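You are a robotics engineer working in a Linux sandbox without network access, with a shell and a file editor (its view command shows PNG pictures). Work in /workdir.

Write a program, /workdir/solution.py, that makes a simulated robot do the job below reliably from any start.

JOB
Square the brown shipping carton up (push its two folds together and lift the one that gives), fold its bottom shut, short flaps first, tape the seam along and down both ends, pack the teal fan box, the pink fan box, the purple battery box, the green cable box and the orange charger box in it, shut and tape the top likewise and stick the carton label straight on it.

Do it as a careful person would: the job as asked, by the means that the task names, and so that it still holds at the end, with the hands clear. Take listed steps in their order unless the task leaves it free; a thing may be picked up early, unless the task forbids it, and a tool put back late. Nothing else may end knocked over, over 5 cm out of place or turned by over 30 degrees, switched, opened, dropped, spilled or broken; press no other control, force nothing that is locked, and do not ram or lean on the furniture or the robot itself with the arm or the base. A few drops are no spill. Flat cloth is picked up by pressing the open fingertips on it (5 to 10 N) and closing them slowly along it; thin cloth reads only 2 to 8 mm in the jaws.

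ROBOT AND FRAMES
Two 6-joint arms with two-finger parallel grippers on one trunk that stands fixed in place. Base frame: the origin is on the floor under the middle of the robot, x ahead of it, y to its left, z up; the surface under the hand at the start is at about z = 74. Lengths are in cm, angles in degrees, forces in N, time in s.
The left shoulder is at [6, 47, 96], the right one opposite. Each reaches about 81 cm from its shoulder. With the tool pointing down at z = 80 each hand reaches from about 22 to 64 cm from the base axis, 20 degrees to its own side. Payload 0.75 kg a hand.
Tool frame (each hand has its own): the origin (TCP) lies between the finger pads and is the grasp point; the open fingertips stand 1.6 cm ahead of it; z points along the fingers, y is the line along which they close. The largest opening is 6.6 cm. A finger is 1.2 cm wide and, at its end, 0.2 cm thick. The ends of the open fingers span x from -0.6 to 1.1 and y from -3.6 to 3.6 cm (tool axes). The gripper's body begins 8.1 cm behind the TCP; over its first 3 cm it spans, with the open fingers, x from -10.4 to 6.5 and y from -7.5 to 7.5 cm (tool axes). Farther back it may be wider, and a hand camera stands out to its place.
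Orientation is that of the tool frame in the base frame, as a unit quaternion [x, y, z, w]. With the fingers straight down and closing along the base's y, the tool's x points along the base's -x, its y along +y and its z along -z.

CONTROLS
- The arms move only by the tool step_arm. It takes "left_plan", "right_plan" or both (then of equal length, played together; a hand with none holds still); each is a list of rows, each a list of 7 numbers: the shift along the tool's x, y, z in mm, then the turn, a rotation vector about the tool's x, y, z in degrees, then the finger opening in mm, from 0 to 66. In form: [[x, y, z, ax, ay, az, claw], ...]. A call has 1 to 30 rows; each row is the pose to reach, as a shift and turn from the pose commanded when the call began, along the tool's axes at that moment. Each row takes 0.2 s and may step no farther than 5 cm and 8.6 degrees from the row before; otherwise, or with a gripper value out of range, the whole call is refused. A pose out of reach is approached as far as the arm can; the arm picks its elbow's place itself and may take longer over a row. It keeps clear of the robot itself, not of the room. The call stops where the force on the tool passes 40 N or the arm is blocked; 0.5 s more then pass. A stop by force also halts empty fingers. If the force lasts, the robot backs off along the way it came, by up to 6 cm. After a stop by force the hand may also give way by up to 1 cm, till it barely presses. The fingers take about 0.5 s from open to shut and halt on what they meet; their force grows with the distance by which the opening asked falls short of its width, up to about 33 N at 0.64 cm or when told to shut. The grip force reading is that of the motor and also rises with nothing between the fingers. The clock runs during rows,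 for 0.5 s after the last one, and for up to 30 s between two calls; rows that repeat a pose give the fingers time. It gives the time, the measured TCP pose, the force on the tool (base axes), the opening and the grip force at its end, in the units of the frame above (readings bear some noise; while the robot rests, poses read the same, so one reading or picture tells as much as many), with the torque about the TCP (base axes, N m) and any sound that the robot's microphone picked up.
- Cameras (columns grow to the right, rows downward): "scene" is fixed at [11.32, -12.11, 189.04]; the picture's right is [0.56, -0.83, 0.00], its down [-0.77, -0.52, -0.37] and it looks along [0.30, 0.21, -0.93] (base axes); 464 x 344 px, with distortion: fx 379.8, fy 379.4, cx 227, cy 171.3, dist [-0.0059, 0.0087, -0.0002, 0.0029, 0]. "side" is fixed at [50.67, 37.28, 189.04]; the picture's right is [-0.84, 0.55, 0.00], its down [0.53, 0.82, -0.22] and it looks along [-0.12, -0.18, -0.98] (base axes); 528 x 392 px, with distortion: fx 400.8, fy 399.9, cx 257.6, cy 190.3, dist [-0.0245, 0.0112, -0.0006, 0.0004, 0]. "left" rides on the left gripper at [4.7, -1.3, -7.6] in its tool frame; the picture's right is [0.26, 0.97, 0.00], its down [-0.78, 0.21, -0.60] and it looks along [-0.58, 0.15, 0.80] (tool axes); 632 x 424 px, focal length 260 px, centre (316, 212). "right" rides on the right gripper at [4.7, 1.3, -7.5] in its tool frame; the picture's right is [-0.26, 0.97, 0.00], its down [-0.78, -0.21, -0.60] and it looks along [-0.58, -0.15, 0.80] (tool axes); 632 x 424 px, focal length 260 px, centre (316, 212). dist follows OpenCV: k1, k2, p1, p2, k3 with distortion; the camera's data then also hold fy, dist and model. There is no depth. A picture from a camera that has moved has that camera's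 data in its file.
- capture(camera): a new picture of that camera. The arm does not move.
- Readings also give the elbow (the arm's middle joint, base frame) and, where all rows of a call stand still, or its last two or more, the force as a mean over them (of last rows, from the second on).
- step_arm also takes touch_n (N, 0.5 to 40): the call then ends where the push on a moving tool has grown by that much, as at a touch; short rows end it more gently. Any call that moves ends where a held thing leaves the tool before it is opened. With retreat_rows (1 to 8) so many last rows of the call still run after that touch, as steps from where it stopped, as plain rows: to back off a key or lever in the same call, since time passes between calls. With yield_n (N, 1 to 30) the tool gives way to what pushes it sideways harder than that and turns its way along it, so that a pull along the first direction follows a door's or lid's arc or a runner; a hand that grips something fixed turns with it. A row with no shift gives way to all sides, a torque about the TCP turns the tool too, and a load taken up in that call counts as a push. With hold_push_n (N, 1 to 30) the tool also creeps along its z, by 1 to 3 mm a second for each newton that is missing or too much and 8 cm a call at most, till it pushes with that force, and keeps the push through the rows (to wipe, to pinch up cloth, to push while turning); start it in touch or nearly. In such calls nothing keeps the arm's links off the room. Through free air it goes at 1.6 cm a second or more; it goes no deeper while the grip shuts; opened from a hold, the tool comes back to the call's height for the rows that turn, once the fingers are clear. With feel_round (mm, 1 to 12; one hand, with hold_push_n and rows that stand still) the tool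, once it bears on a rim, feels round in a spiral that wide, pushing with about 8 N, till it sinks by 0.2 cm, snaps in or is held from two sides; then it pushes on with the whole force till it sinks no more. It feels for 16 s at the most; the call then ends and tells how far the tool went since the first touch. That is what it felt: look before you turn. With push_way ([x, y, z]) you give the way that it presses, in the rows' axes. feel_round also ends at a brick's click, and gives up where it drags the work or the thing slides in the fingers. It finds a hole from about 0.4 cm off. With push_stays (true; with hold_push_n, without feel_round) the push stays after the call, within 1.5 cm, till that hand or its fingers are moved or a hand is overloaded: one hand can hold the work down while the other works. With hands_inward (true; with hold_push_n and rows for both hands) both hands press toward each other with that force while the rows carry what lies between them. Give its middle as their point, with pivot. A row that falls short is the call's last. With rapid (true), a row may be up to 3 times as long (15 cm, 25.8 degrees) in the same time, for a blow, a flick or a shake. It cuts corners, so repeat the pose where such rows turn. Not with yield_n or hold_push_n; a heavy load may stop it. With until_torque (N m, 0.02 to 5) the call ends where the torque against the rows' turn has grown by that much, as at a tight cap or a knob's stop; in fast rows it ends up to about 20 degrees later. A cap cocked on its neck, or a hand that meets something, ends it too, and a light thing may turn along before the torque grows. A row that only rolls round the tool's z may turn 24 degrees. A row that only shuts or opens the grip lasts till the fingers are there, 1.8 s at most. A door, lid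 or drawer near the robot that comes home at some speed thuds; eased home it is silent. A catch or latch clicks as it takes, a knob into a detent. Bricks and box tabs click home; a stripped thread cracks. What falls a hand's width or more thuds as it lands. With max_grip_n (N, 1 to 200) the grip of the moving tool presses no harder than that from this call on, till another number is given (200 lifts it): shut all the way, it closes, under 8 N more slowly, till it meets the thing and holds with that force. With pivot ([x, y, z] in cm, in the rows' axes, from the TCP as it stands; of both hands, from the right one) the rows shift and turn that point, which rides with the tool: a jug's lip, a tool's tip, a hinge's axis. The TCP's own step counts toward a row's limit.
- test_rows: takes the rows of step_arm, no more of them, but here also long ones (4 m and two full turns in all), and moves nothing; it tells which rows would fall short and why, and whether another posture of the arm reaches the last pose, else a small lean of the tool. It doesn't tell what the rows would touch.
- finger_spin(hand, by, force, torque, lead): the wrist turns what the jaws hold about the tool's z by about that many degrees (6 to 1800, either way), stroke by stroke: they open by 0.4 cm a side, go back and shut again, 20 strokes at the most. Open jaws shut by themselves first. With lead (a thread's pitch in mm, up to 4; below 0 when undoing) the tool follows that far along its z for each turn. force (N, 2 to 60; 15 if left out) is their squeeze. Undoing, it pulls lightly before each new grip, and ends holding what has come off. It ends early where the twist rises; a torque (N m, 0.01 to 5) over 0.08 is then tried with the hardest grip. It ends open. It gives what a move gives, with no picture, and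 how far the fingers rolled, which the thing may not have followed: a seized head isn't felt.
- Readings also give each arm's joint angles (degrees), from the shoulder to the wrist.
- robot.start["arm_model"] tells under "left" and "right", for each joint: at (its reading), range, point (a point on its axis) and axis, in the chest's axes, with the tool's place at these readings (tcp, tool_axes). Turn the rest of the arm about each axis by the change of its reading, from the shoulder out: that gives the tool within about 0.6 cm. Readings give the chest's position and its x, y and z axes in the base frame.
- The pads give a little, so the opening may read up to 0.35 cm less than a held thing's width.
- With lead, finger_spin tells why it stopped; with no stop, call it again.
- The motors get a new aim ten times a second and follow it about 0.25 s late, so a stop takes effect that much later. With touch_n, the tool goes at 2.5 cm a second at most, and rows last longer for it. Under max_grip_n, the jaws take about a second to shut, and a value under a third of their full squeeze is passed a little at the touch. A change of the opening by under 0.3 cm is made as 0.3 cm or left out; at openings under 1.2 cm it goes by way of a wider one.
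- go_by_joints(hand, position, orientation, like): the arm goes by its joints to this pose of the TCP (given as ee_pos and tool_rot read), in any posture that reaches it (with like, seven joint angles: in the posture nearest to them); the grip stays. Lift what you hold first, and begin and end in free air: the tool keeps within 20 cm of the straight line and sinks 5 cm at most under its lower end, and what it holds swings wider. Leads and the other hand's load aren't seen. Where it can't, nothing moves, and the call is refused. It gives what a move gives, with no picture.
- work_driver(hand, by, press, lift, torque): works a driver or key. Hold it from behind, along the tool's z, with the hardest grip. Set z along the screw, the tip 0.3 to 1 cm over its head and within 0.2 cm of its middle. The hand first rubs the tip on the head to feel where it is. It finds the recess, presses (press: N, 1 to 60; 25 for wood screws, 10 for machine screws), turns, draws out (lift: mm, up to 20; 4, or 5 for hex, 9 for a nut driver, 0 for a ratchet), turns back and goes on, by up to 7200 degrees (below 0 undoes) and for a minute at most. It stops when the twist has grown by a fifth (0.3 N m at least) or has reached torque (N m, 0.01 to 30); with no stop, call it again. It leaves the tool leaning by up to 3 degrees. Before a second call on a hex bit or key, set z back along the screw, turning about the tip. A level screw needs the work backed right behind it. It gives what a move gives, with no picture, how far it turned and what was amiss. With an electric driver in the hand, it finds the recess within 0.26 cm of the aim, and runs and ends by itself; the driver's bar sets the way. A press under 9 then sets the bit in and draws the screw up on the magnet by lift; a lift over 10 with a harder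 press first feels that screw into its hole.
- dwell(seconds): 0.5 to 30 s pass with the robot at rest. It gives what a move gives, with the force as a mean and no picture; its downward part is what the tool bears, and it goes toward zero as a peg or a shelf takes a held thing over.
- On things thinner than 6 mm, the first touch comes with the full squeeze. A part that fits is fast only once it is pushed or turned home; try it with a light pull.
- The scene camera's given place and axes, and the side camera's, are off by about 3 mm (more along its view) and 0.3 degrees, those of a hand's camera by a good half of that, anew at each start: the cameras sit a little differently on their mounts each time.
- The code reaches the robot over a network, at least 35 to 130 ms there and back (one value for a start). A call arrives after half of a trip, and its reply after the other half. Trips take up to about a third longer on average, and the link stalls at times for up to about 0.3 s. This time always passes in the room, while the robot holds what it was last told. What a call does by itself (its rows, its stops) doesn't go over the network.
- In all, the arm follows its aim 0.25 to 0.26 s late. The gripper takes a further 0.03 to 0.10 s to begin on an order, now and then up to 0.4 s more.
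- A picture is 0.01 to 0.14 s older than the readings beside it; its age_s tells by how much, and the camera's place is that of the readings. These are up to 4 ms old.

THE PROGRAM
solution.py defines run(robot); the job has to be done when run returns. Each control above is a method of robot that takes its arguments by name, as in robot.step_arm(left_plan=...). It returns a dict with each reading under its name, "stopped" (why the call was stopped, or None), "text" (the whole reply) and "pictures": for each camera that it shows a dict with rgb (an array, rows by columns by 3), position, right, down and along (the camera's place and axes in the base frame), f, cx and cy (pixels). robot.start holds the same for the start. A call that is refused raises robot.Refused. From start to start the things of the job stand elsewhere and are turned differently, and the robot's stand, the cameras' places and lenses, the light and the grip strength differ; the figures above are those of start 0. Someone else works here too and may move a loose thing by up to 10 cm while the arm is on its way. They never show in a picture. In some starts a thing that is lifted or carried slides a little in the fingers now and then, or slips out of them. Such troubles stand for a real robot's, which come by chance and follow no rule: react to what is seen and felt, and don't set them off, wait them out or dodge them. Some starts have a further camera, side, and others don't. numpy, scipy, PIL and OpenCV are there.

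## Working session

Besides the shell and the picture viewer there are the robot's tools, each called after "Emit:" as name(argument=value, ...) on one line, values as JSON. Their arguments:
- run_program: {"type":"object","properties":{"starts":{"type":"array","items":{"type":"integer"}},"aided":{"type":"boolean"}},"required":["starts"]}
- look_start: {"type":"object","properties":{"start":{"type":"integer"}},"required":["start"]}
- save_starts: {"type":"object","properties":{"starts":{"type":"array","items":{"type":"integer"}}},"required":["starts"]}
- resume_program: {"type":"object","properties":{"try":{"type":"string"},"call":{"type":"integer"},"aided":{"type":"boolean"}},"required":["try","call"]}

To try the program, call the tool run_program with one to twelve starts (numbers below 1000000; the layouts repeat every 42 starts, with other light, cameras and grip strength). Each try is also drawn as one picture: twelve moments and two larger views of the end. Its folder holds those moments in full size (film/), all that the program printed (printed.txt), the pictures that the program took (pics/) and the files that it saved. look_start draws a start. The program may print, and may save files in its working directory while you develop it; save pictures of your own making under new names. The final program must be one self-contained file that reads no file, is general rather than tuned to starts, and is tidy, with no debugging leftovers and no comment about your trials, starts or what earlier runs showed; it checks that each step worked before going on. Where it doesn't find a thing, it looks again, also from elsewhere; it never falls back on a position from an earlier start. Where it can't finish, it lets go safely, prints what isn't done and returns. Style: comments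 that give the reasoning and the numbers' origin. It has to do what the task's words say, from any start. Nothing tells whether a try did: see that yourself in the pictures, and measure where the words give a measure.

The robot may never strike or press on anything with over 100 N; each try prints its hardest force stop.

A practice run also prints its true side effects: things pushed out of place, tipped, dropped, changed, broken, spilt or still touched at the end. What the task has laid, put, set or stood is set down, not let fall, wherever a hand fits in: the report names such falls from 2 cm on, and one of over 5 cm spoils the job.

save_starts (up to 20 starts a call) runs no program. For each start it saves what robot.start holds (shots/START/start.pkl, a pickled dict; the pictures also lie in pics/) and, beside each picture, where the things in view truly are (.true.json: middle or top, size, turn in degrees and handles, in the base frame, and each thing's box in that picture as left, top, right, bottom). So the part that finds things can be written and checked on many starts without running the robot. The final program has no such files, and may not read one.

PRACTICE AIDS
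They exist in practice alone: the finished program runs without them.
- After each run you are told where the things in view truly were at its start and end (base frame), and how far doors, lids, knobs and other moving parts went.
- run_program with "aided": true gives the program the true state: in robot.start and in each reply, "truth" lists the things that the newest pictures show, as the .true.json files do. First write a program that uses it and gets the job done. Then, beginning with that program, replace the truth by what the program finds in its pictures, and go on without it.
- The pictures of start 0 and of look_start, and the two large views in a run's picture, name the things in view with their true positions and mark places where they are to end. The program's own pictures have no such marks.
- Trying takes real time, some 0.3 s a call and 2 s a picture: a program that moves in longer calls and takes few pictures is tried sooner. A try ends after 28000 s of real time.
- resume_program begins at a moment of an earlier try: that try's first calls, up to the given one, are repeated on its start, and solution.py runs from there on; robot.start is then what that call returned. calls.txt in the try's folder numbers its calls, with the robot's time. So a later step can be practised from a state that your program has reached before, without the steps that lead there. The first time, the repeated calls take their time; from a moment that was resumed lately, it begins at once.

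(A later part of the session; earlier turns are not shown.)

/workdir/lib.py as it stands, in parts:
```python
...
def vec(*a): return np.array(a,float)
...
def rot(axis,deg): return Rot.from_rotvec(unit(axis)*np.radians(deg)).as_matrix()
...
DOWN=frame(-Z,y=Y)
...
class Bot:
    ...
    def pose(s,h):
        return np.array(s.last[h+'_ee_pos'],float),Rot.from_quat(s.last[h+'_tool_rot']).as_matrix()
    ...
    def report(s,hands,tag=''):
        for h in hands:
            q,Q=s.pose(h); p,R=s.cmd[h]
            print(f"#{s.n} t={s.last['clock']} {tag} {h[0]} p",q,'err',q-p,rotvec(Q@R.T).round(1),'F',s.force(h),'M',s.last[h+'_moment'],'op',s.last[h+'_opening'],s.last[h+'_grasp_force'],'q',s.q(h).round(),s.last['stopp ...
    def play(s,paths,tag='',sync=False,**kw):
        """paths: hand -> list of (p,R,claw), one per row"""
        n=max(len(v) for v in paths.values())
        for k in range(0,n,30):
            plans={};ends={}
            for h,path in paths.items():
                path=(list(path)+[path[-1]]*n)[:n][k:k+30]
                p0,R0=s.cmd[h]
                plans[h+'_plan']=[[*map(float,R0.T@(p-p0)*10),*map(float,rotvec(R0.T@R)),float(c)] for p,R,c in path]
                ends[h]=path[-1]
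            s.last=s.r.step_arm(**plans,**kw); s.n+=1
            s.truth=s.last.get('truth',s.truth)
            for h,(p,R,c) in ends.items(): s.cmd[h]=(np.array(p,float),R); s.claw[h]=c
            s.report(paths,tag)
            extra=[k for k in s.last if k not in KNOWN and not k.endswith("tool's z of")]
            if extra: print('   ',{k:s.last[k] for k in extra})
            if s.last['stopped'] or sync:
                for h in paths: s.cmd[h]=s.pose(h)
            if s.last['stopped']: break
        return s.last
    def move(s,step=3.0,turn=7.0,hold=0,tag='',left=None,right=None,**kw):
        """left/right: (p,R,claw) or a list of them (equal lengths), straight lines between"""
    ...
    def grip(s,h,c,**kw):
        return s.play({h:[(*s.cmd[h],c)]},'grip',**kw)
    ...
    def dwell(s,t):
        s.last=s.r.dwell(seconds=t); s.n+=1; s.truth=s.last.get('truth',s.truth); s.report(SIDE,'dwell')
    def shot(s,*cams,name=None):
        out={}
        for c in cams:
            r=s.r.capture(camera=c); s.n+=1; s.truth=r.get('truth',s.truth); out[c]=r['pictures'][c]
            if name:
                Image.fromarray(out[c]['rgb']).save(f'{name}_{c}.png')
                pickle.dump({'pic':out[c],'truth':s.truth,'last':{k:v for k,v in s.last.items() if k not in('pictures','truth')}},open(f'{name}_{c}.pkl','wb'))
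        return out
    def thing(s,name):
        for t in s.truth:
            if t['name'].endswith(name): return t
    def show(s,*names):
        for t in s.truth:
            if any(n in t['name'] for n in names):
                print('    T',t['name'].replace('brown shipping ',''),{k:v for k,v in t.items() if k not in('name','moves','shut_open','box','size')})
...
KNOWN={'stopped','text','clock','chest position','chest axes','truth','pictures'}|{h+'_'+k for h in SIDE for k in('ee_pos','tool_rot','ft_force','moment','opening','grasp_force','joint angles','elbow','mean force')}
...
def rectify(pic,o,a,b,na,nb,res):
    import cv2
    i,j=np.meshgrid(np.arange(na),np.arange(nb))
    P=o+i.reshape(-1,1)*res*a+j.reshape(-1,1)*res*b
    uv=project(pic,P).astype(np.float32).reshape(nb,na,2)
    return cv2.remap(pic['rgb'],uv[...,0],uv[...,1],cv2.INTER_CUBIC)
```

View /workdir/tmp/m1.png

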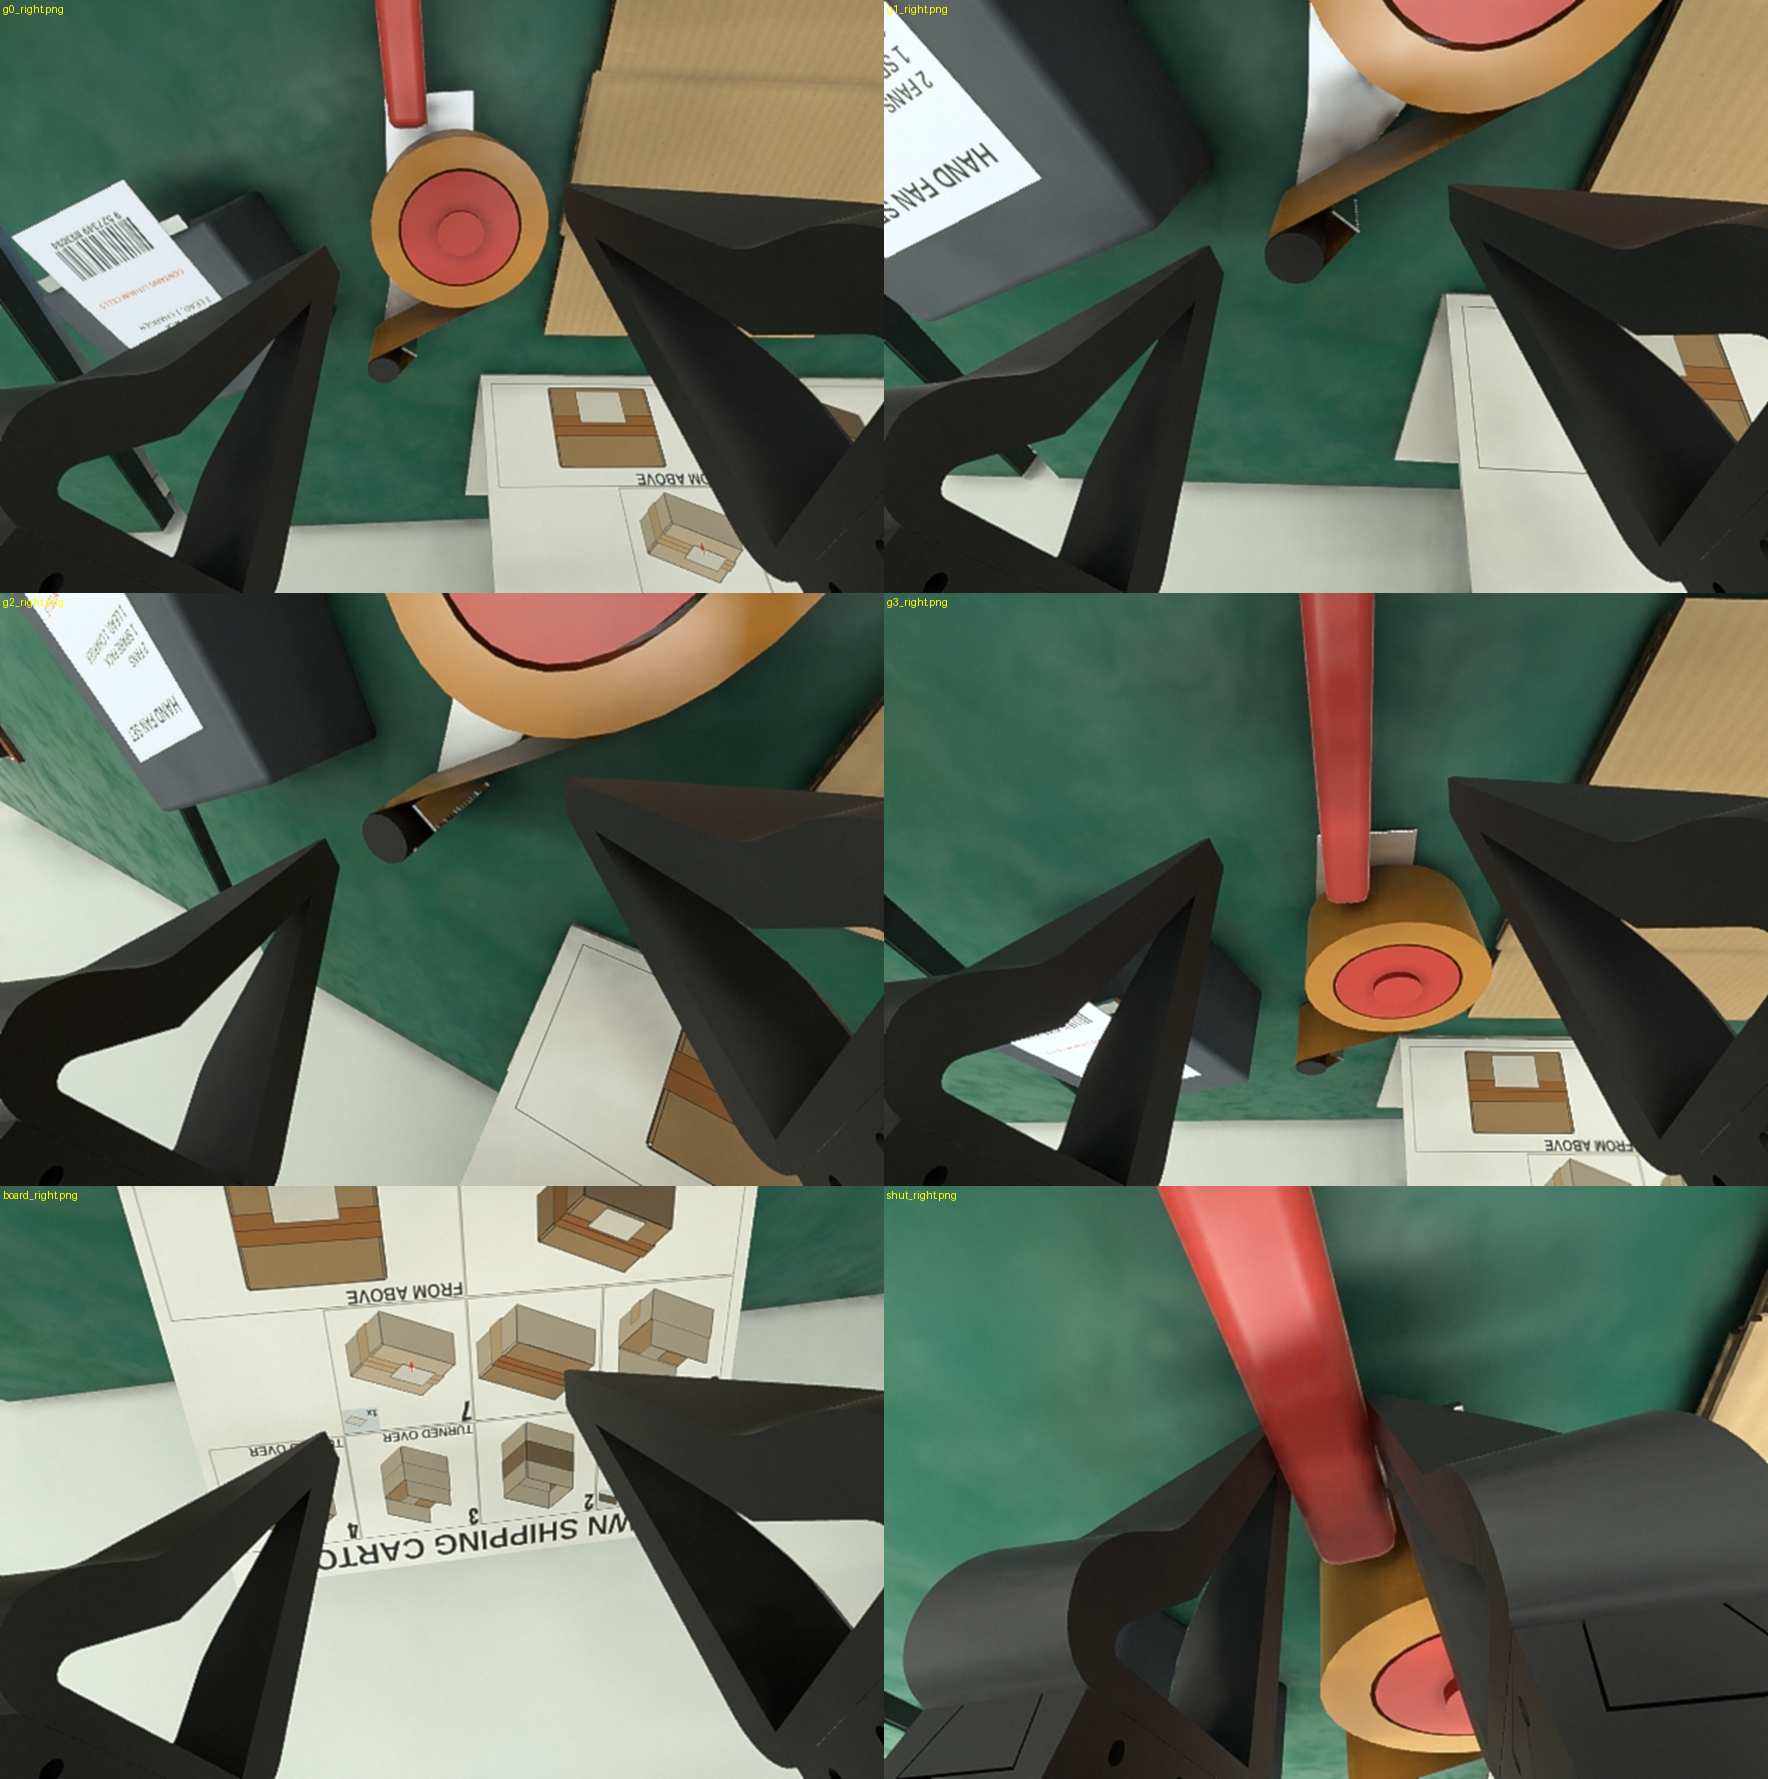

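```bash
cd /workdir; cat > tmp/rg.py <<'E'
import sys; sys.path.insert(0,'/workdir')
from lib import *
from PIL import ImageDraw
d=pickle.load(open('runs/006_start0/g0_right.pkl','rb')); pic=d['pic']
G=rot(Z,2); c=vec(39.1,-21.9,0)
ims=[]
for z in (79.7,78.6,74.2):
    res=0.04
    im=Image.fromarray(rectify(pic,c+G@vec(-17,9,z),G@X,-G@Y,int(36/res),int(18/res),res)); dr=ImageDraw.Draw(im)
    for u in range(-16,19,2):
        dr.line([((u+17)/res,0),((u+17)/res,im.height)],fill=(255,255,0) if u==0 else (120,120,120)); dr.text(((u+17)/res+2,2),str(u))
    for v in range(-8,9,2):
        dr.line([(0,(9-v)/res),(im.width,(9-v)/res)],fill=(255,255,0) if v==0 else (120,120,120)); dr.text((2,(9-v)/res),str(v))
    ims.append(np.array(im))
ims2=[]
d=pickle.load(open('runs/006_start0/g1_right.pkl','rb')); pic=d['pic']
res=0.015
im=Image.fromarray(rectify(pic,c+G@vec(5,2,79.5),G@X,-G@Y,900,700,res)); dr=ImageDraw.Draw(im)
for u in range(5,19):
    dr.line([((u-5)/res,0),((u-5)/res,im.height)],fill=(120,120,120)); dr.text(((u-5)/res+2,2),str(u))
for v in range(-9,3):
    dr.line([(0,(2-v)/res),(im.width,(2-v)/res)],fill=(120,120,120)); dr.text((2,(2-v)/res),str(v))
A=np.vstack(ims); B=np.zeros_like(A); B[:700]=np.array(im)
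d=pickle.load(open('runs/006_start0/g3_right.pkl','rb')); pic=d['pic']
res=0.04
im=Image.fromarray(rectify(pic,c+G@vec(-17,9,78.6),G@X,-G@Y,int(36/res),int(18/res),res)); dr=ImageDraw.Draw(im)
for u in range(-16,19,2):
    dr.line([((u+17)/res,0),((u+17)/res,im.height)],fill=(255,255,0) if u==0 else (120,120,120)); dr.text(((u+17)/res+2,2),str(u))
for v in range(-8,9,2):
    dr.line([(0,(9-v)/res),(im.width,(9-v)/res)],fill=(255,255,0) if v==0 else (120,120,120)); dr.text((2,(9-v)/res),str(v))
B[900:]=np.array(im)
Image.fromarray(np.hstack([A,B])).save('tmp/m1.png')
E
python3 tmp/rg.py
```

```text
(no output)
```

View /workdir/tmp/m1.png

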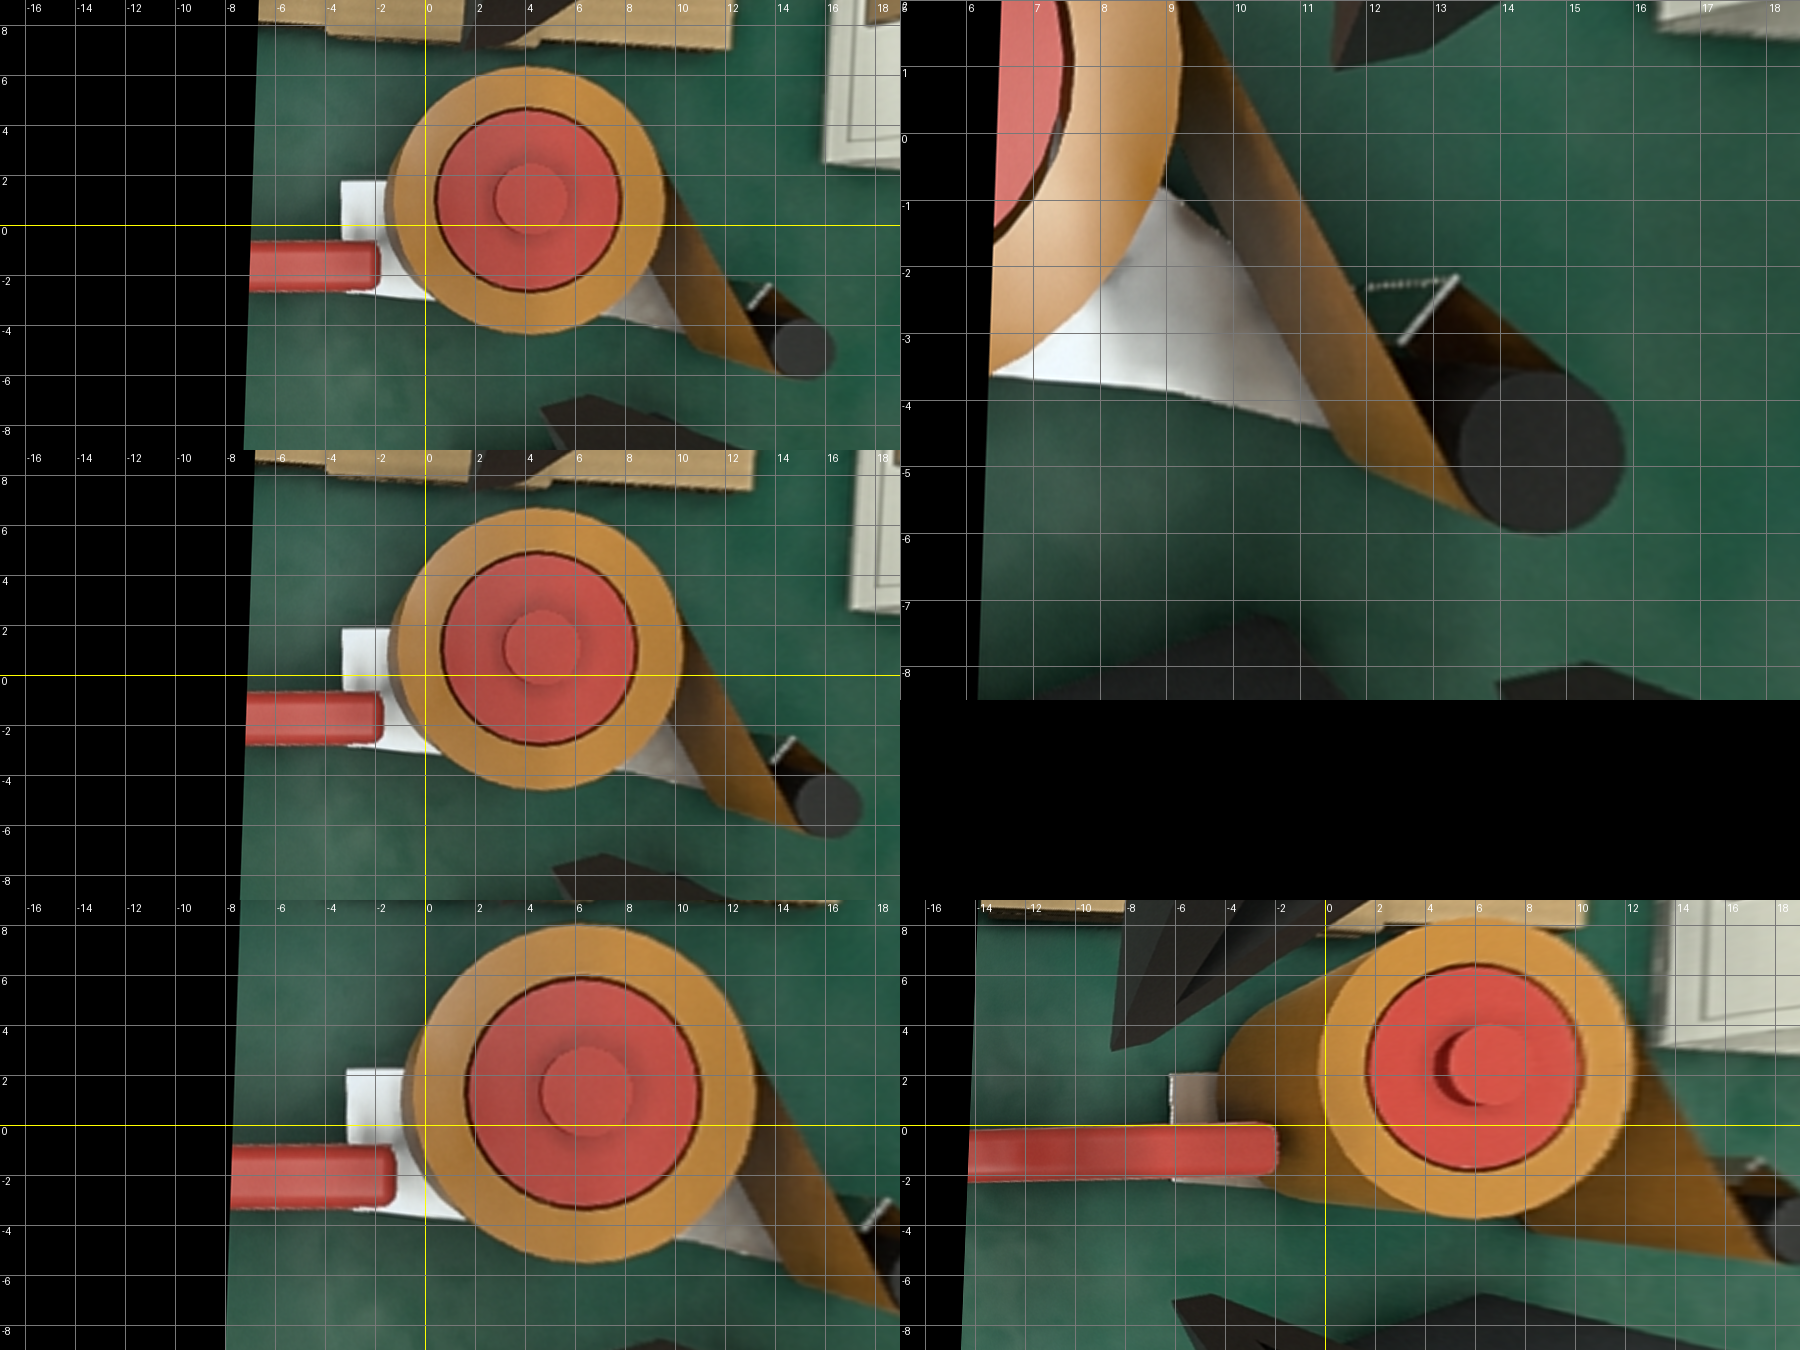

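```bash
cd /workdir; cat > solution.py <<'E'
import sys
sys.path.insert(0,'/workdir')
from lib import *
def settle(b,h,p,R,c=None,n=2):
    for i in range(n):
        q,Q=b.pose(h); cp,cR=b.cmd[h]
        b.move(**{h:(cp+(p-q)*0.9,R,c)},hold=1,tag='fix')
def run(robot):
    b=Bot(robot)
    b.move(right=([35,-22,95],DOWN,66))
    for beta,u,z in [(90,-4.4,75.9),(72,-4.4,75.9),(60,-4.2,75.9),(30,-8,76.2)]:
        b.shot('side'); g=b.thing('gun'); G=rot(Z,g['yaw']); c=np.array(g['centre']); c[2]=0
        print('=== beta',beta,u,z); b.show('gun')
        R=G@rot(Y,-(90-beta))@DOWN
        p=c+G@vec(u,-1.8,z)
        b.move(right=(p+vec(-1,0,8),R,38))
        b.move(right=(p+vec(-1,0,1.2),R,38),step=1.5)
        b.move(right=(p,R,38),step=0.5)
        settle(b,'right',p,R,n=1)
        b.grip('right',0)
        b.shot('right',name=f'shut{beta}'); b.show('gun')
        p0=b.cmd['right'][0]
        b.move(right=(p0+3*Z,R),step=0.5);b.shot('side'); b.show('gun')
        b.move(right=(p0+6*Z,R),step=0.5);b.dwell(2);b.shot('right','side',name=f'lift{beta}'); b.show('gun')
        b.move(right=(p0+1.0*Z,R),step=0.5)
        b.grip('right',38)
        b.move(right=(p+vec(-1,0,10),R,38))
E
```

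```text
(no output)
```

Emit:
run_program(starts=[0], aided=true)

```text
start 0: the program ran to its end; ended at 74 s after 65 calls; force stops 3, the hardest at 47 N; side effects: none; picture: runs/007_start0/film.png
truly, at the start (base frame, cm): brown shipping carton middle [40.9, 17.8, 74.2], turned -93.0 degrees; teal fan box middle [38.7, 37.8, 77.3], turned -7.0 degrees; brown shipping carton inside top [36.4, 18.0, 83.3], turned -93.0 degrees; pink fan box middle [48.0, 48.9, 77.3], turned 175.0 degrees; purple battery box middle [23.4, 54.9, 75.2], turned -101.0 degrees; green cable box middle [45.5, 59.1, 75.2], turned 5.0 degrees; orange charger box middle [31.3, 58.6, 75.7], turned -82.0 degrees; carton label middle [45.5, -39.3, 81.5], turned -68.0 degrees; brown shipping carton back bottom flap middle [30.4, 0.3, 75.2], turned to 0.0 degrees (shut 90.0, open 0.0); brown shipping carton back wall middle [40.0, -0.2, 75.2], turned to 178.0 degrees (shut 90.0, open 0.0); brown shipping carton front bottom flap middle [31.3, 18.2, 74.2], turned to 0.0 degrees (shut 90.0, open 0.0); brown shipping carton left bottom flap middle [31.8, 21.7, 74.9], turned to 0.0 degrees (shut 90.0, open 0.0); brown shipping carton back top flap middle [49.6, -0.7, 75.2], turned to 0.0 degrees (shut 90.0, open 0.0); brown shipping carton left wall middle [41.1, 21.3, 74.9], turned to 2.0 degrees (shut 90.0, open 0.0); brown shipping carton front top flap middle [50.5, 17.3, 74.2], turned to 0.0 degrees (shut 90.0, open 0.0); red tape gun middle [39.1, -21.9, 76.9], turned 2.0 degrees
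truly, at the end (base frame, cm): brown shipping carton middle [40.9, 17.8, 74.2], turned -93.0 degrees; teal fan box middle [38.7, 37.8, 77.3], turned -7.0 degrees; brown shipping carton inside top [36.4, 18.0, 83.3], turned -93.0 degrees; pink fan box middle [48.0, 48.9, 77.3], turned 175.0 degrees; purple battery box middle [23.4, 54.9, 75.2], turned -101.0 degrees; green cable box middle [45.5, 59.1, 75.2], turned 5.0 degrees; orange charger box middle [31.3, 58.6, 75.7], turned -82.0 degrees; carton label middle [45.5, -39.3, 81.5], turned -68.0 degrees; red tape gun middle [42.4, -21.4, 76.9], turned -11.0 degrees; label feeder middle [47.9, -38.4, 77.7], turned -68.0 degrees; brown shipping carton back bottom flap middle [30.4, 0.3, 75.2], turned to 0.0 degrees (shut 90.0, open 0.0); brown shipping carton back wall middle [40.0, -0.2, 75.2], turned to 178.0 degrees (shut 90.0, open 0.0); brown shipping carton back top flap middle [49.6, -0.7, 75.2], turned to 0.0 degrees (shut 90.0, open 0.0); brown shipping carton left bottom flap middle [31.8, 21.7, 74.9], turned to 0.0 degrees (shut 90.0, open 0.0); brown shipping carton front bottom flap middle [31.3, 18.2, 74.2], turned to 0.0 degrees (shut 90.0, open 0.0); brown shipping carton left wall middle [41.1, 21.3, 74.9], turned to 2.0 degrees (shut 90.0, open 0.0)
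truly, parts that move: brown shipping carton back bottom flap turns from 90 (shut) to 0 (open) degrees: 0 at the start, 0 to 0 on the way, 0 at the end; brown shipping carton back wall turns from 90 (shut) to 0 (open) degrees: 178 at the start, 178 to 178 on the way, 178 at the end; brown shipping carton front bottom flap turns from 90 (shut) to 0 (open) degrees: 0 at the start, 0 to 0 on the way, 0 at the end; brown shipping carton left bottom flap turns from 90 (shut) to 0 (open) degrees: 0 at the start, 0 to 0 on the way, 0 at the end; brown shipping carton back top flap turns from 90 (shut) to 0 (open) degrees: 0 at the start, 0 to 0 on the way, 0 at the end; brown shipping carton left wall turns from 90 (shut) to 0 (open) degrees: 2 at the start, 2 to 2 on the way, 2 at the end; brown shipping carton front top flap turns from 90 (shut) to 0 (open) degrees: 0 at the start, 0 to 0 on the way, 0 at the end; brown shipping carton right wall turns from 90 (shut) to 0 (open) degrees: 2 at the start, 2 to 2 on the way, 2 at the end
by 0.4 cm and 0.0 degrees)", 'stops so far': '3, the hardest at 47 N'}
#54 t=61.4 fix r p [ 33.06 -22.58  79.69] err [-1.7   0.51  6.63] [ 1.7 -1.1 -0. ] F [-2.2 -1.6 15.8] M [0.32, -0.03, -0.02] op 3.8 0.0 q [ 70.  31. 135. -98.  58. 167.]  
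    {'right hand out of reach, approached as far as the arm can': "row 1 (row 1: the arm would meet the robot's body; short by 1.6 cm and 0.0 degrees)", 'stops so far': '3, the hardest at 47 N'}
#55 t=62.4 grip r p [ 32.99 -22.53  79.49] err [-1.77  0.56  6.43] [ 0.7 -0.9  0.6] F [-3.  -1.2 12.2] M [-0.01, -0.06, 0.0] op 0.0 25.6 q [ 70.  32. 135. -98.  58. 166.]  
    {'stops so far': '3, the hardest at 47 N'}
    T red tape gun {'centre': [41.8, -21.9, 77.1], 'yaw': -7.0, 'tilt': 4, 'foot_top_z': [73.3, 81.0], 'handles': [[32.4, -22.6, 76.5]]}
#57 t=64.4  r p [ 32.93 -23.05  81.47] err [-1.83  0.04  5.41] [-0.5  0.2  0.3] F [ 1.4  1.9 -4.5] M [0.0, -0.12, 0.02] op 0.0 25.0 q [ 69.  26. 136. -94.  57. 160.]  
    {'stops so far': '3, the hardest at 47 N'}
    T red tape gun {'centre': [42.0, -21.9, 76.9], 'yaw': -7.0, 'tilt': 0, 'foot_top_z': [74.0, 79.8], 'handles': [[32.5, -22.6, 76.9]]}
#59 t=66.2  r p [ 32.95 -23.07  84.47] err [-1.81  0.02  5.41] [-0.6  0.2  0.1] F [ 1.4  3.4 -3.5] M [-0.01, -0.13, -0.03] op 0.0 26.0 q [ 69.  20. 137. -90.  57. 153.]  
    {'stops so far': '3, the hardest at 47 N'}
#60 t=68.8 dwell l p [ 27.78  39.42 106.62] err [ 0.04  0.   -0.03] [ 0.1 -0.  -0. ] F [-0.3 -0.1 -0.9] M [-0.03, -0.01, -0.01] op 6.6 0.1 q [ 19. -24. 112.   0.  92.  19.]  
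#60 t=68.8 dwell r p [ 32.93 -23.1   84.48] err [-1.83 -0.01  5.42] [-0.6  0.2  0.1] F [ 2.4  2.1 -3.6] M [-0.03, -0.12, 0.01] op 0.0 25.2 q [ 69.  20. 137. -90.  57. 153.]  
    T red tape gun {'centre': [42.0, -21.9, 76.9], 'yaw': -7.0, 'tilt': 0, 'foot_top_z': [74.0, 79.8], 'handles': [[32.5, -22.6, 76.9]]}
#63 t=71.8  r p [ 32.73 -23.17  79.9 ] err [-2.03 -0.08  5.84] [-0.1  0.5  0.3] F [-0.9 -2.   2.5] M [0.02, 0.15, -0.01] op 0.0 25.9 q [ 69.  30. 136. -96.  57. 164.]  
    {'stops so far': '3, the hardest at 47 N'}
#64 t=72.7 grip r p [ 32.78 -23.22  79.89] err [-1.98 -0.13  5.83] [-0.2  0.1  0.1] F [-2.  -3.3  3. ] M [0.03, 0.08, 0.02] op 3.8 0.0 q [ 69.  30. 136. -96.  57. 164.]  
    {'stops so far': '3, the hardest at 47 N'}
#65 t=74.3  r p [ 31.04 -23.06  91.29] err [-1.92 -0.21  5.09] [-1.2  0.3  0.4] F [-0.1 -0.5 -3. ] M [0.08, 0.04, 0.15] op 3.8 0.0 q [ 73.   6. 137. -78.  60. 135.]  
    {'stops so far': '3, the hardest at 47 N'}
```

```bash
cd /workdir; d=$(ls -d runs/* | tail -1); cut -c1-210 $d/printed.txt | grep -v "dwell l"| head -48
```

```text
#1 t=2.6  r p [ 34.92 -21.95  94.63] err [-0.08  0.05 -0.37] [-0.1  0.6 -0.2] F [4.4 2.8 0.1] M [-0.11, 0.08, 0.01] op 6.6 0.0 q [ 41.   8. 102.   0.  70.  41.]  
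=== beta 90 -4.4 75.9
    T red tape gun {'centre': [39.1, -21.9, 76.9], 'yaw': 2.0, 'tilt': 0, 'foot_top_z': [74.0, 79.8], 'handles': [[29.8, -24.0, 76.9]]}
#3 t=4.2  r p [ 33.8  -23.48  84.49] err [0.03 0.37 0.59] [ 1.  -0.3 -0.1] F [ 0.6 -0.1  1.5] M [-0.08, 0.08, -0.01] op 3.8 0.1 q [ 40.  14. 116.   1.  49.  38.]  
#4 t=5.7  r p [ 33.83 -23.44  77.63] err [0.06 0.41 0.53] [ 1.  -0.3 -0.1] F [0.9 1.2 2.6] M [-0.09, 0.06, 0.03] op 3.8 0.2 q [ 40.  24. 118.   1.  38.  37.]  
#5 t=7.1  r p [ 34.37 -23.69  76.14] err [-0.4   0.16  0.24] [0.5 0.2 0.1] F [-3.1 -1.8  2.2] M [-0.16, 0.1, 0.04] op 3.8 0.2 q [ 39.  27. 117.   1.  37.  36.]  
#6 t=8.1 fix r p [ 34.73 -23.83  75.93] err [-0.39  0.17  0.25] [ 0.5  0.2 -0.2] F [-2.7 -2.6  1.5] M [-0.05, 0.07, 0.05] op 3.8 0.0 q [ 39.  27. 116.   1.  36.  36.]  
#7 t=9.0 grip r p [ 34.73 -23.72  75.96] err [-0.39  0.28  0.28] [0.8 0.4 0.9] F [-4.4 -2.8  5.2] M [0.07, 0.06, 0.08] op 2.17 33.2 q [ 39.  27. 116.   1.  36.  34.]  
    T red tape gun {'centre': [39.1, -22.3, 76.9], 'yaw': 3.0, 'tilt': 0, 'foot_top_z': [74.0, 79.8], 'handles': [[29.8, -24.5, 76.9]]}
#9 t=11.0  r p [ 34.32 -24.1   77.69] err [-0.8  -0.1  -0.99] [-0.3  1.6  0.2] F [ 1.1  0.3 -7.6] M [0.01, 0.13, 0.01] op 2.17 32.8 q [ 38.  24. 116.   1.  41.  35.]  
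    T red tape gun {'centre': [38.8, -22.7, 78.2], 'yaw': 1.0, 'tilt': 5, 'foot_top_z': [73.7, 82.6], 'handles': [[29.6, -24.6, 79.1]]}
#11 t=12.9  r p [ 34.32 -24.14  80.59] err [-0.8  -0.14 -1.09] [-0.4  1.7 -0.1] F [-0.6  0.3 -6.7] M [0.02, 0.06, -0.02] op 2.17 33.3 q [ 38.  20. 115.   1.  46.  36.]  
#12 t=15.5 dwell r p [ 34.34 -24.11  80.68] err [-0.78 -0.11 -1.  ] [-0.3  1.6 -0.1] F [ 0.6  0.6 -8. ] M [-0.03, 0.1, -0.03] op 2.17 32.7 q [ 38.  20. 115.   1.  46.  36.]  
    T red tape gun {'centre': [38.9, -22.7, 80.3], 'yaw': 0.0, 'tilt': 15, 'foot_top_z': [73.3, 87.2], 'handles': [[29.9, -24.5, 82.7]]}
#15 t=18.4  r p [ 35.09 -23.54  77.13] err [-0.03  0.46  0.45] [ 0.9 -0.1 -0.1] F [-1.6 -0.6  1. ] M [-0.08, -0.02, -0.04] op 2.17 32.9 q [ 38.  26. 116.   1.  38.  36.]  
#16 t=19.2 grip r p [ 35.1  -23.54  77.08] err [-0.02  0.46  0.4 ] [ 0.9 -0.1 -0.1] F [-1.1 -0.6  1.2] M [-0.03, 0.03, -0.05] op 3.77 0.1 q [ 38.  26. 116.   1.  38.  36.]  
#17 t=20.6  r p [ 33.38 -24.04  85.18] err [-0.39 -0.19 -0.72] [ 0.1  1.1 -0.1] F [-0.1  0.  -3. ] M [0.09, -0.09, -0.05] op 3.77 0.0 q [ 40.  13. 116.   1.  52.  37.]  
=== beta 72 -4.4 75.9
    T red tape gun {'centre': [39.6, -22.0, 76.9], 'yaw': -2.0, 'tilt': 0, 'foot_top_z': [74.0, 79.8], 'handles': [[30.2, -23.4, 76.9]]}
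#19 t=21.9  r p [ 34.1  -23.51  83.57] err [-0.04  0.14 -0.33] [ 0.4  0.7 -0.5] F [ 2.9  3.3 -0.7] M [-0.07, 0.06, -0.06] op 3.77 0.0 q [ 47.  11. 125. -23.  34.  67.]  
#20 t=23.5  r p [ 34.29 -23.19  77.65] err [0.15 0.46 0.55] [ 1.2 -0.1 -0.4] F [0.8 1.4 2.6] M [-0.09, 0.05, -0.04] op 3.77 0.0 q [ 47.  21. 127. -34.  23.  80.]  
#21 t=24.9  r p [ 34.71 -23.39  76.17] err [-0.43  0.26  0.27] [0.6 0.3 0.2] F [-2.7 -1.7  2.9] M [-0.09, 0.05, -0.07] op 3.77 0.2 q [ 46.  24. 126. -36.  22.  81.]  
#22 t=25.8 fix r p [ 35.07 -23.48  76.02] err [-0.46  0.4   0.36] [0.6 0.3 0.4] F [-4.6 -0.1  4.4] M [-0.06, 0.06, -0.04] op 3.76 0.1 q [ 46.  24. 126. -36.  22.  80.]  
#23 t=26.8 grip r p [ 35.19 -23.42  76.04] err [-0.34  0.46  0.38] [ 0.7 -0.1  0.4] F [-3.1 -2.5  3.8] M [0.2, -0.02, 0.08] op 2.18 33.4 q [ 46.  24. 125. -37.  22.  81.]  
    T red tape gun {'centre': [39.9, -22.7, 76.9], 'yaw': 0.0, 'tilt': 0, 'foot_top_z': [74.0, 79.8], 'handles': [[30.5, -24.4, 76.9]]}
#25 t=28.8  r p [ 35.09 -23.78  77.88] err [-0.44  0.1  -0.78] [-0.1  0.8  0.5] F [ 2.9  3.1 -8.6] M [-0.04, 0.1, 0.11] op 2.18 32.9 q [ 45.  21. 125. -31.  25.  74.]  
    T red tape gun {'centre': [39.9, -23.1, 78.3], 'yaw': -2.0, 'tilt': 6, 'foot_top_z': [73.8, 82.8], 'handles': [[30.5, -24.5, 79.2]]}
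#27 t=30.6  r p [ 34.9  -24.11  80.72] err [-0.63 -0.23 -0.94] [-0.4  1.1  0.4] F [ 1.2  1.3 -6.9] M [0.02, 0.07, 0.1] op 2.18 33.0 q [ 45.  16. 125. -26.  30.  68.]  
#28 t=33.2 dwell r p [ 34.92 -24.1   80.77] err [-0.61 -0.22 -0.89] [-0.3  1.1  0.6] F [ 0.4  0.9 -7.5] M [-0.02, 0.08, 0.09] op 2.18 33.2 q [ 45.  16. 125. -26.  30.  68.]  
    T red tape gun {'centre': [39.8, -23.4, 80.5], 'yaw': -3.0, 'tilt': 15, 'foot_top_z': [73.6, 87.3], 'handles': [[30.7, -24.7, 82.9]]}
#31 t=36.1  r p [ 35.48 -23.55  76.91] err [-0.05  0.33  0.25] [ 0.7 -0.1  0.3] F [-0.3 -0.4  0.4] M [-0.27, -0.06, -0.09] op 2.18 32.6 q [ 45.  23. 125. -34.  22.  78.]  
#32 t=37.1 grip r p [ 35.55 -23.52  76.91] err [0.02 0.36 0.25] [ 1.1 -0.2 -0.1] F [1.5 0.9 2. ] M [-0.11, 0.03, -0.1] op 3.78 0.1 q [ 45.  23. 125. -35.  22.  79.]  
#33 t=38.5  r p [ 33.82 -23.93  85.23] err [-0.32 -0.28 -0.67] [ 0.1  0.6 -0.2] F [ 0.  -0.3 -2. ] M [0.04, -0.07, 0.09] op 3.78 0.1 q [ 47.   8. 125. -22.  37.  65.]  
=== beta 60 -4.2 75.9
    T red tape gun {'centre': [40.1, -23.3, 76.9], 'yaw': -4.0, 'tilt': 0, 'foot_top_z': [74.0, 79.8], 'handles': [[30.7, -24.5, 76.9]]}
#35 t=39.5  r p [ 34.91 -24.52  84.38] err [0.13 0.28 0.48] [ 1.3 -0.2 -0.8] F [0.4 1.  2.7] M [-0.08, -0.05, -0.08] op 3.78 0.0 q [ 50.   9. 131. -51.  31.  98.]  
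#36 t=41.3  r p [ 35.76 -23.74  80.44] err [0.98 1.06 3.34] [ 3.8 -2.9 -1.8] F [2.5 0.5 2.1] M [0.18, -0.03, 0.08] op 3.8 0.1 q [ 51.  17. 132. -72.  26. 123.] stopped in row 5 (right hand): the force on the to
    {'stops so far': '1, the hardest at 44 N', 'stopped in row 5 (right hand)': 'the force on the tool passed its limit at 44 N (the readings are from after the stop); the commanded pose is now the measured one
#37 t=43.2  r p [ 36.41 -23.25  80.41] err [0.63 1.55 4.51] [ 4.7 -4.3 -1.1] F [2.8 1.7 1.9] M [0.15, -0.01, 0.05] op 3.8 0.2 q [ 50.  18. 132. -77.  26. 127.] stopped in row 7 (right hand): the force on the to
    {'stops so far': '2, the hardest at 44 N', 'stopped in row 7 (right hand)': 'the force on the tool passed its limit at 40 N (the readings are from after the stop); the commanded pose is now the measured one
#38 t=44.3 fix r p [ 36.77 -22.99  80.4 ] err [0.92 1.66 4.05] [ 4.8 -4.8 -1.2] F [1.3 1.6 2.4] M [0.18, 0.1, 0.06] op 3.77 0.0 q [ 50.  18. 131. -78.  26. 128.] stopped in row 3 (right hand): the force on the 
    {'stops so far': '3, the hardest at 47 N', 'stopped in row 3 (right hand)': 'the force on the tool passed its limit at 47 N (the readings are from after the stop); the commanded pose is now the measured one
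#39 t=45.3 grip r p [ 36.77 -22.97  80.56] err [0.   0.02 0.16] [-0.  -0.3  0.5] F [1.6 2.6 1.5] M [-0.03, -0.09, -0.04] op 0.0 25.8 q [ 50.  18. 131. -78.  26. 128.]  
    {'stops so far': '3, the hardest at 47 N'}
    T red tape gun {'centre': [42.3, -21.9, 76.9], 'yaw': -7.0, 'tilt': 0, 'foot_top_z': [74.0, 79.8], 'handles': [[32.8, -22.5, 76.9]]}
#41 t=47.2  r p [ 36.13 -23.35  82.55] err [-0.64 -0.36 -0.85] [-1.2  1.2  0.8] F [ 0.2 -0.1 -4.3] M [0.12, 0.03, 0.08] op 0.0 25.6 q [ 50.  15. 127. -50.  31.  95.]  
    {'stops so far': '3, the hardest at 47 N'}
    T red tape gun {'centre': [42.1, -21.9, 76.9], 'yaw': -6.0, 'tilt': 0, 'foot_top_z': [74.0, 79.8], 'handles': [[32.6, -22.6, 76.9]]}
```

```bash
cd /workdir; python3 - <<'E'
import re
s=open('lib.py').read()
s=s.replace("""s.last['stopped'] or '',s.last.get('sound',''))""","""'STOP' if s.last['stopped'] else '')""")
s=s.replace("""if k not in KNOWN and not""","""if k not in KNOWN and k!='stops so far' and not""")
open('lib.py','w').write(s)
E
cat > solution.py <<'E'
import sys
sys.path.insert(0,'/workdir')
from lib import *
def run(robot):
    b=Bot(robot)
    b.move(right=([32,-22,92],DOWN,66))
    b.shot('side'); g=b.thing('gun'); G=rot(Z,g['yaw']); c=np.array(g['centre']); c[2]=0
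    R=G@DOWN
    p=c+G@vec(-8.5,-1.8,76.9)
    b.move(right=(p+vec(0,0,8),R,56))
    b.move(right=(p,R,56),step=1.2)
    b.grip('right',0)
    b.shot('right',name='shut'); b.show('gun')
    L=23.5
    def arc(a): return p+G@vec(L-L*np.cos(np.radians(a)),0,L*np.sin(np.radians(a)))
    for a0,a1 in((0,30),(30,50),(50,70)):
        b.play({'right':[(arc(a),R,0) for a in np.linspace(a0,a1,7)[1:]]})
        b.shot('side','right',name=f'arc{a1}'); b.show('gun')
    b.move(right=(arc(70)+6*Z,R),step=1.5)
    b.dwell(1);b.shot('side','right',name='hang'); b.show('gun')
    b.move(right=(vec(38,-18,108),R),step=1.5)
    b.dwell(1);b.shot('side','right',name='hang2'); b.show('gun')
    b.move(right=(vec(38,-18,106),R),step=1.5)
    b.dwell(1)
    b.move(right=(vec(38,-18,108),rot(Y,20)@R),turn=4)
    b.dwell(1);b.shot('side','right',name='hang3'); b.show('gun')
    b.move(right=(vec(38,-18,108),R),turn=4)
    b.dwell(1);b.shot('side','right',name='hang4'); b.show('gun')
E
```

```text
(no output)
```

Emit:
run_program(starts=[0], aided=true)

```text
start 0: the program ran to its end; ended at 30 s after 33 calls; force stops 0; side effects: set gun is still touched; picture: runs/008_start0/film.png
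truly, at the start (base frame, cm): brown shipping carton middle [40.9, 17.8, 74.2], turned -93.0 degrees; teal fan box middle [38.7, 37.8, 77.3], turned -7.0 degrees; brown shipping carton inside top [36.4, 18.0, 83.3], turned -93.0 degrees; pink fan box middle [48.0, 48.9, 77.3], turned 175.0 degrees; purple battery box middle [23.4, 54.9, 75.2], turned -101.0 degrees; green cable box middle [45.5, 59.1, 75.2], turned 5.0 degrees; orange charger box middle [31.3, 58.6, 75.7], turned -82.0 degrees; carton label middle [45.5, -39.3, 81.5], turned -68.0 degrees; brown shipping carton back bottom flap middle [30.4, 0.3, 75.2], turned to 0.0 degrees (shut 90.0, open 0.0); brown shipping carton back wall middle [40.0, -0.2, 75.2], turned to 178.0 degrees (shut 90.0, open 0.0); brown shipping carton front bottom flap middle [31.3, 18.2, 74.2], turned to 0.0 degrees (shut 90.0, open 0.0); brown shipping carton left bottom flap middle [31.8, 21.7, 74.9], turned to 0.0 degrees (shut 90.0, open 0.0); brown shipping carton back top flap middle [49.6, -0.7, 75.2], turned to 0.0 degrees (shut 90.0, open 0.0); brown shipping carton left wall middle [41.1, 21.3, 74.9], turned to 2.0 degrees (shut 90.0, open 0.0); brown shipping carton front top flap middle [50.5, 17.3, 74.2], turned to 0.0 degrees (shut 90.0, open 0.0); red tape gun middle [39.1, -21.9, 76.9], turned 2.0 degrees
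truly, at the end (base frame, cm): brown shipping carton middle [40.9, 17.8, 74.2], turned -93.0 degrees; teal fan box middle [38.7, 37.8, 77.3], turned -7.0 degrees; brown shipping carton inside top [36.4, 18.0, 83.3], turned -93.0 degrees; pink fan box middle [48.0, 48.9, 77.3], turned 175.0 degrees; purple battery box middle [23.4, 54.9, 75.2], turned -101.0 degrees; green cable box middle [45.5, 59.1, 75.2], turned 5.0 degrees; orange charger box middle [31.3, 58.6, 75.7], turned -82.0 degrees; carton label middle [45.5, -39.3, 81.5], turned -68.0 degrees; red tape gun middle [41.8, -16.3, 98.1], turned 4.0 degrees; brown shipping carton left bottom flap middle [31.8, 21.7, 74.9], turned to 0.0 degrees (shut 90.0, open 0.0); brown shipping carton back wall middle [40.0, -0.2, 75.2], turned to 178.0 degrees (shut 90.0, open 0.0); label feeder middle [47.9, -38.4, 77.7], turned -68.0 degrees; brown shipping carton back bottom flap middle [30.4, 0.3, 75.2], turned to 0.0 degrees (shut 90.0, open 0.0); brown shipping carton back top flap middle [49.6, -0.7, 75.2], turned to 0.0 degrees (shut 90.0, open 0.0); brown shipping carton front bottom flap middle [31.3, 18.2, 74.2], turned to 0.0 degrees (shut 90.0, open 0.0); brown shipping carton left wall middle [41.1, 21.3, 74.9], turned to 2.0 degrees (shut 90.0, open 0.0)
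truly, parts that move: brown shipping carton back bottom flap turns from 90 (shut) to 0 (open) degrees: 0 at the start, 0 to 0 on the way, 0 at the end; brown shipping carton back wall turns from 90 (shut) to 0 (open) degrees: 178 at the start, 178 to 178 on the way, 178 at the end; brown shipping carton front bottom flap turns from 90 (shut) to 0 (open) degrees: 0 at the start, 0 to 0 on the way, 0 at the end; brown shipping carton left bottom flap turns from 90 (shut) to 0 (open) degrees: 0 at the start, 0 to 0 on the way, 0 at the end; brown shipping carton back top flap turns from 90 (shut) to 0 (open) degrees: 0 at the start, 0 to 0 on the way, 0 at the end; brown shipping carton left wall turns from 90 (shut) to 0 (open) degrees: 2 at the start, 2 to 2 on the way, 2 at the end; brown shipping carton front top flap turns from 90 (shut) to 0 (open) degrees: 0 at the start, 0 to 0 on the way, 0 at the end; brown shipping carton right bottom flap turns from 90 (shut) to 0 (open) degrees: -0 at the start, -0 to -0 on the way, -0 at the end
t_top_z': [80.5, 111.0], 'handles': [[45.7, -23.8, 104.1]]}
#20 t=18.9  r p [ 38.2  -17.91 106.78] err [ 0.2   0.09 -1.22] [-0.1  1.5  0.1] F [ 6.5  6.  -1.1] M [0.04, 0.12, 0.03] op 2.17 32.6 q [42. 16. 67.  1. 98. 40.] 
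#21 t=20.5 dwell l p [ 27.76  39.42 106.64] err [ 0.02  0.   -0.01] [ 0.1 -0.  -0. ] F [-0.7  0.1 -0.9] M [-0.04, 0.0, 0.05] op 6.6 0.1 q [ 19. -24. 112.   0.  92.  19.] 
#21 t=20.5 dwell r p [ 38.18 -17.94 106.81] err [ 0.18  0.06 -1.19] [-0.1  1.5  0.1] F [ 6.3  5.6 -3.3] M [0.01, 0.14, 0.04] op 2.17 33.3 q [42. 16. 67.  1. 98. 40.] 
    T red tape gun {'centre': [41.9, -16.1, 98.1], 'yaw': 4.0, 'tilt': 64, 'foot_top_z': [82.9, 113.2], 'handles': [[38.0, -18.2, 106.5]]}
#24 t=21.8  r p [ 38.05 -18.02 104.86] err [ 0.05 -0.02 -1.14] [-0.5  1.7 -0.1] F [ 6.7  5.4 -2.2] M [-0.14, 0.36, 0.01] op 2.17 32.7 q [42. 16. 71.  1. 95. 40.] 
#25 t=23.4 dwell l p [ 27.76  39.42 106.64] err [ 0.02  0.   -0.01] [ 0.1 -0.  -0. ] F [ 0.2  0.  -0.1] M [-0.03, 0.04, 0.02] op 6.6 0.0 q [ 19. -24. 112.   0.  92.  19.] 
#25 t=23.4 dwell r p [ 38.05 -18.03 104.88] err [ 0.05 -0.03 -1.12] [-0.4  1.7 -0.1] F [ 5.9  5.1 -2.1] M [-0.14, 0.34, 0.01] op 2.17 32.5 q [42. 16. 72.  1. 94. 40.] 
#26 t=25.0  r p [ 37.97 -18.31 107.75] err [-0.03 -0.31 -0.25] [ 0.3  0.  -0.3] F [-7.4 -4.9 -7.9] M [-0.1, -0.06, -0.05] op 2.17 33.4 q [ 36.  27.  51.  14. 118.  39.] 
#27 t=26.5 dwell l p [ 27.77  39.42 106.63] err [ 0.03  0.   -0.02] [ 0.1 -0.  -0. ] F [ 0.7 -0.3  0. ] M [-0.03, 0.05, -0.02] op 6.6 0.1 q [ 19. -24. 112.   0.  92.  19.] 
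#27 t=26.5 dwell r p [ 37.96 -18.3  107.79] err [-0.04 -0.3  -0.21] [ 0.3  0.  -0.3] F [-6.7 -4.8 -8.2] M [-0.02, -0.1, -0.06] op 2.17 33.0 q [ 36.  27.  50.  14. 118.  39.] 
    T red tape gun {'centre': [38.8, -16.4, 98.5], 'yaw': 21.0, 'tilt': 83, 'foot_top_z': [82.7, 114.4], 'handles': [[37.8, -18.6, 107.7]]}
#30 t=28.5  r p [ 38.12 -18.02 106.88] err [ 0.12 -0.02 -1.12] [-0.4  1.7  0.1] F [ 6.6  5.5 -1.1] M [-0.12, 0.29, 0.0] op 2.17 32.9 q [42. 16. 67.  1. 99. 40.] 
#31 t=30.1 dwell l p [ 27.77  39.42 106.63] err [ 0.03  0.   -0.02] [ 0.1 -0.  -0. ] F [-0.7 -0.4 -0.9] M [-0.02, -0.01, 0.0] op 6.6 0.1 q [ 19. -24. 112.   0.  92.  19.] 
#31 t=30.1 dwell r p [ 38.12 -18.04 106.89] err [ 0.12 -0.04 -1.11] [-0.4  1.7  0.1] F [ 6.4  5.2 -1.7] M [-0.14, 0.25, 0.0] op 2.17 33.1 q [42. 16. 67.  1. 98. 40.] 
    T red tape gun {'centre': [41.8, -16.3, 98.1], 'yaw': 4.0, 'tilt': 65, 'foot_top_z': [82.9, 113.3], 'handles': [[37.9, -18.3, 106.5]]}
```

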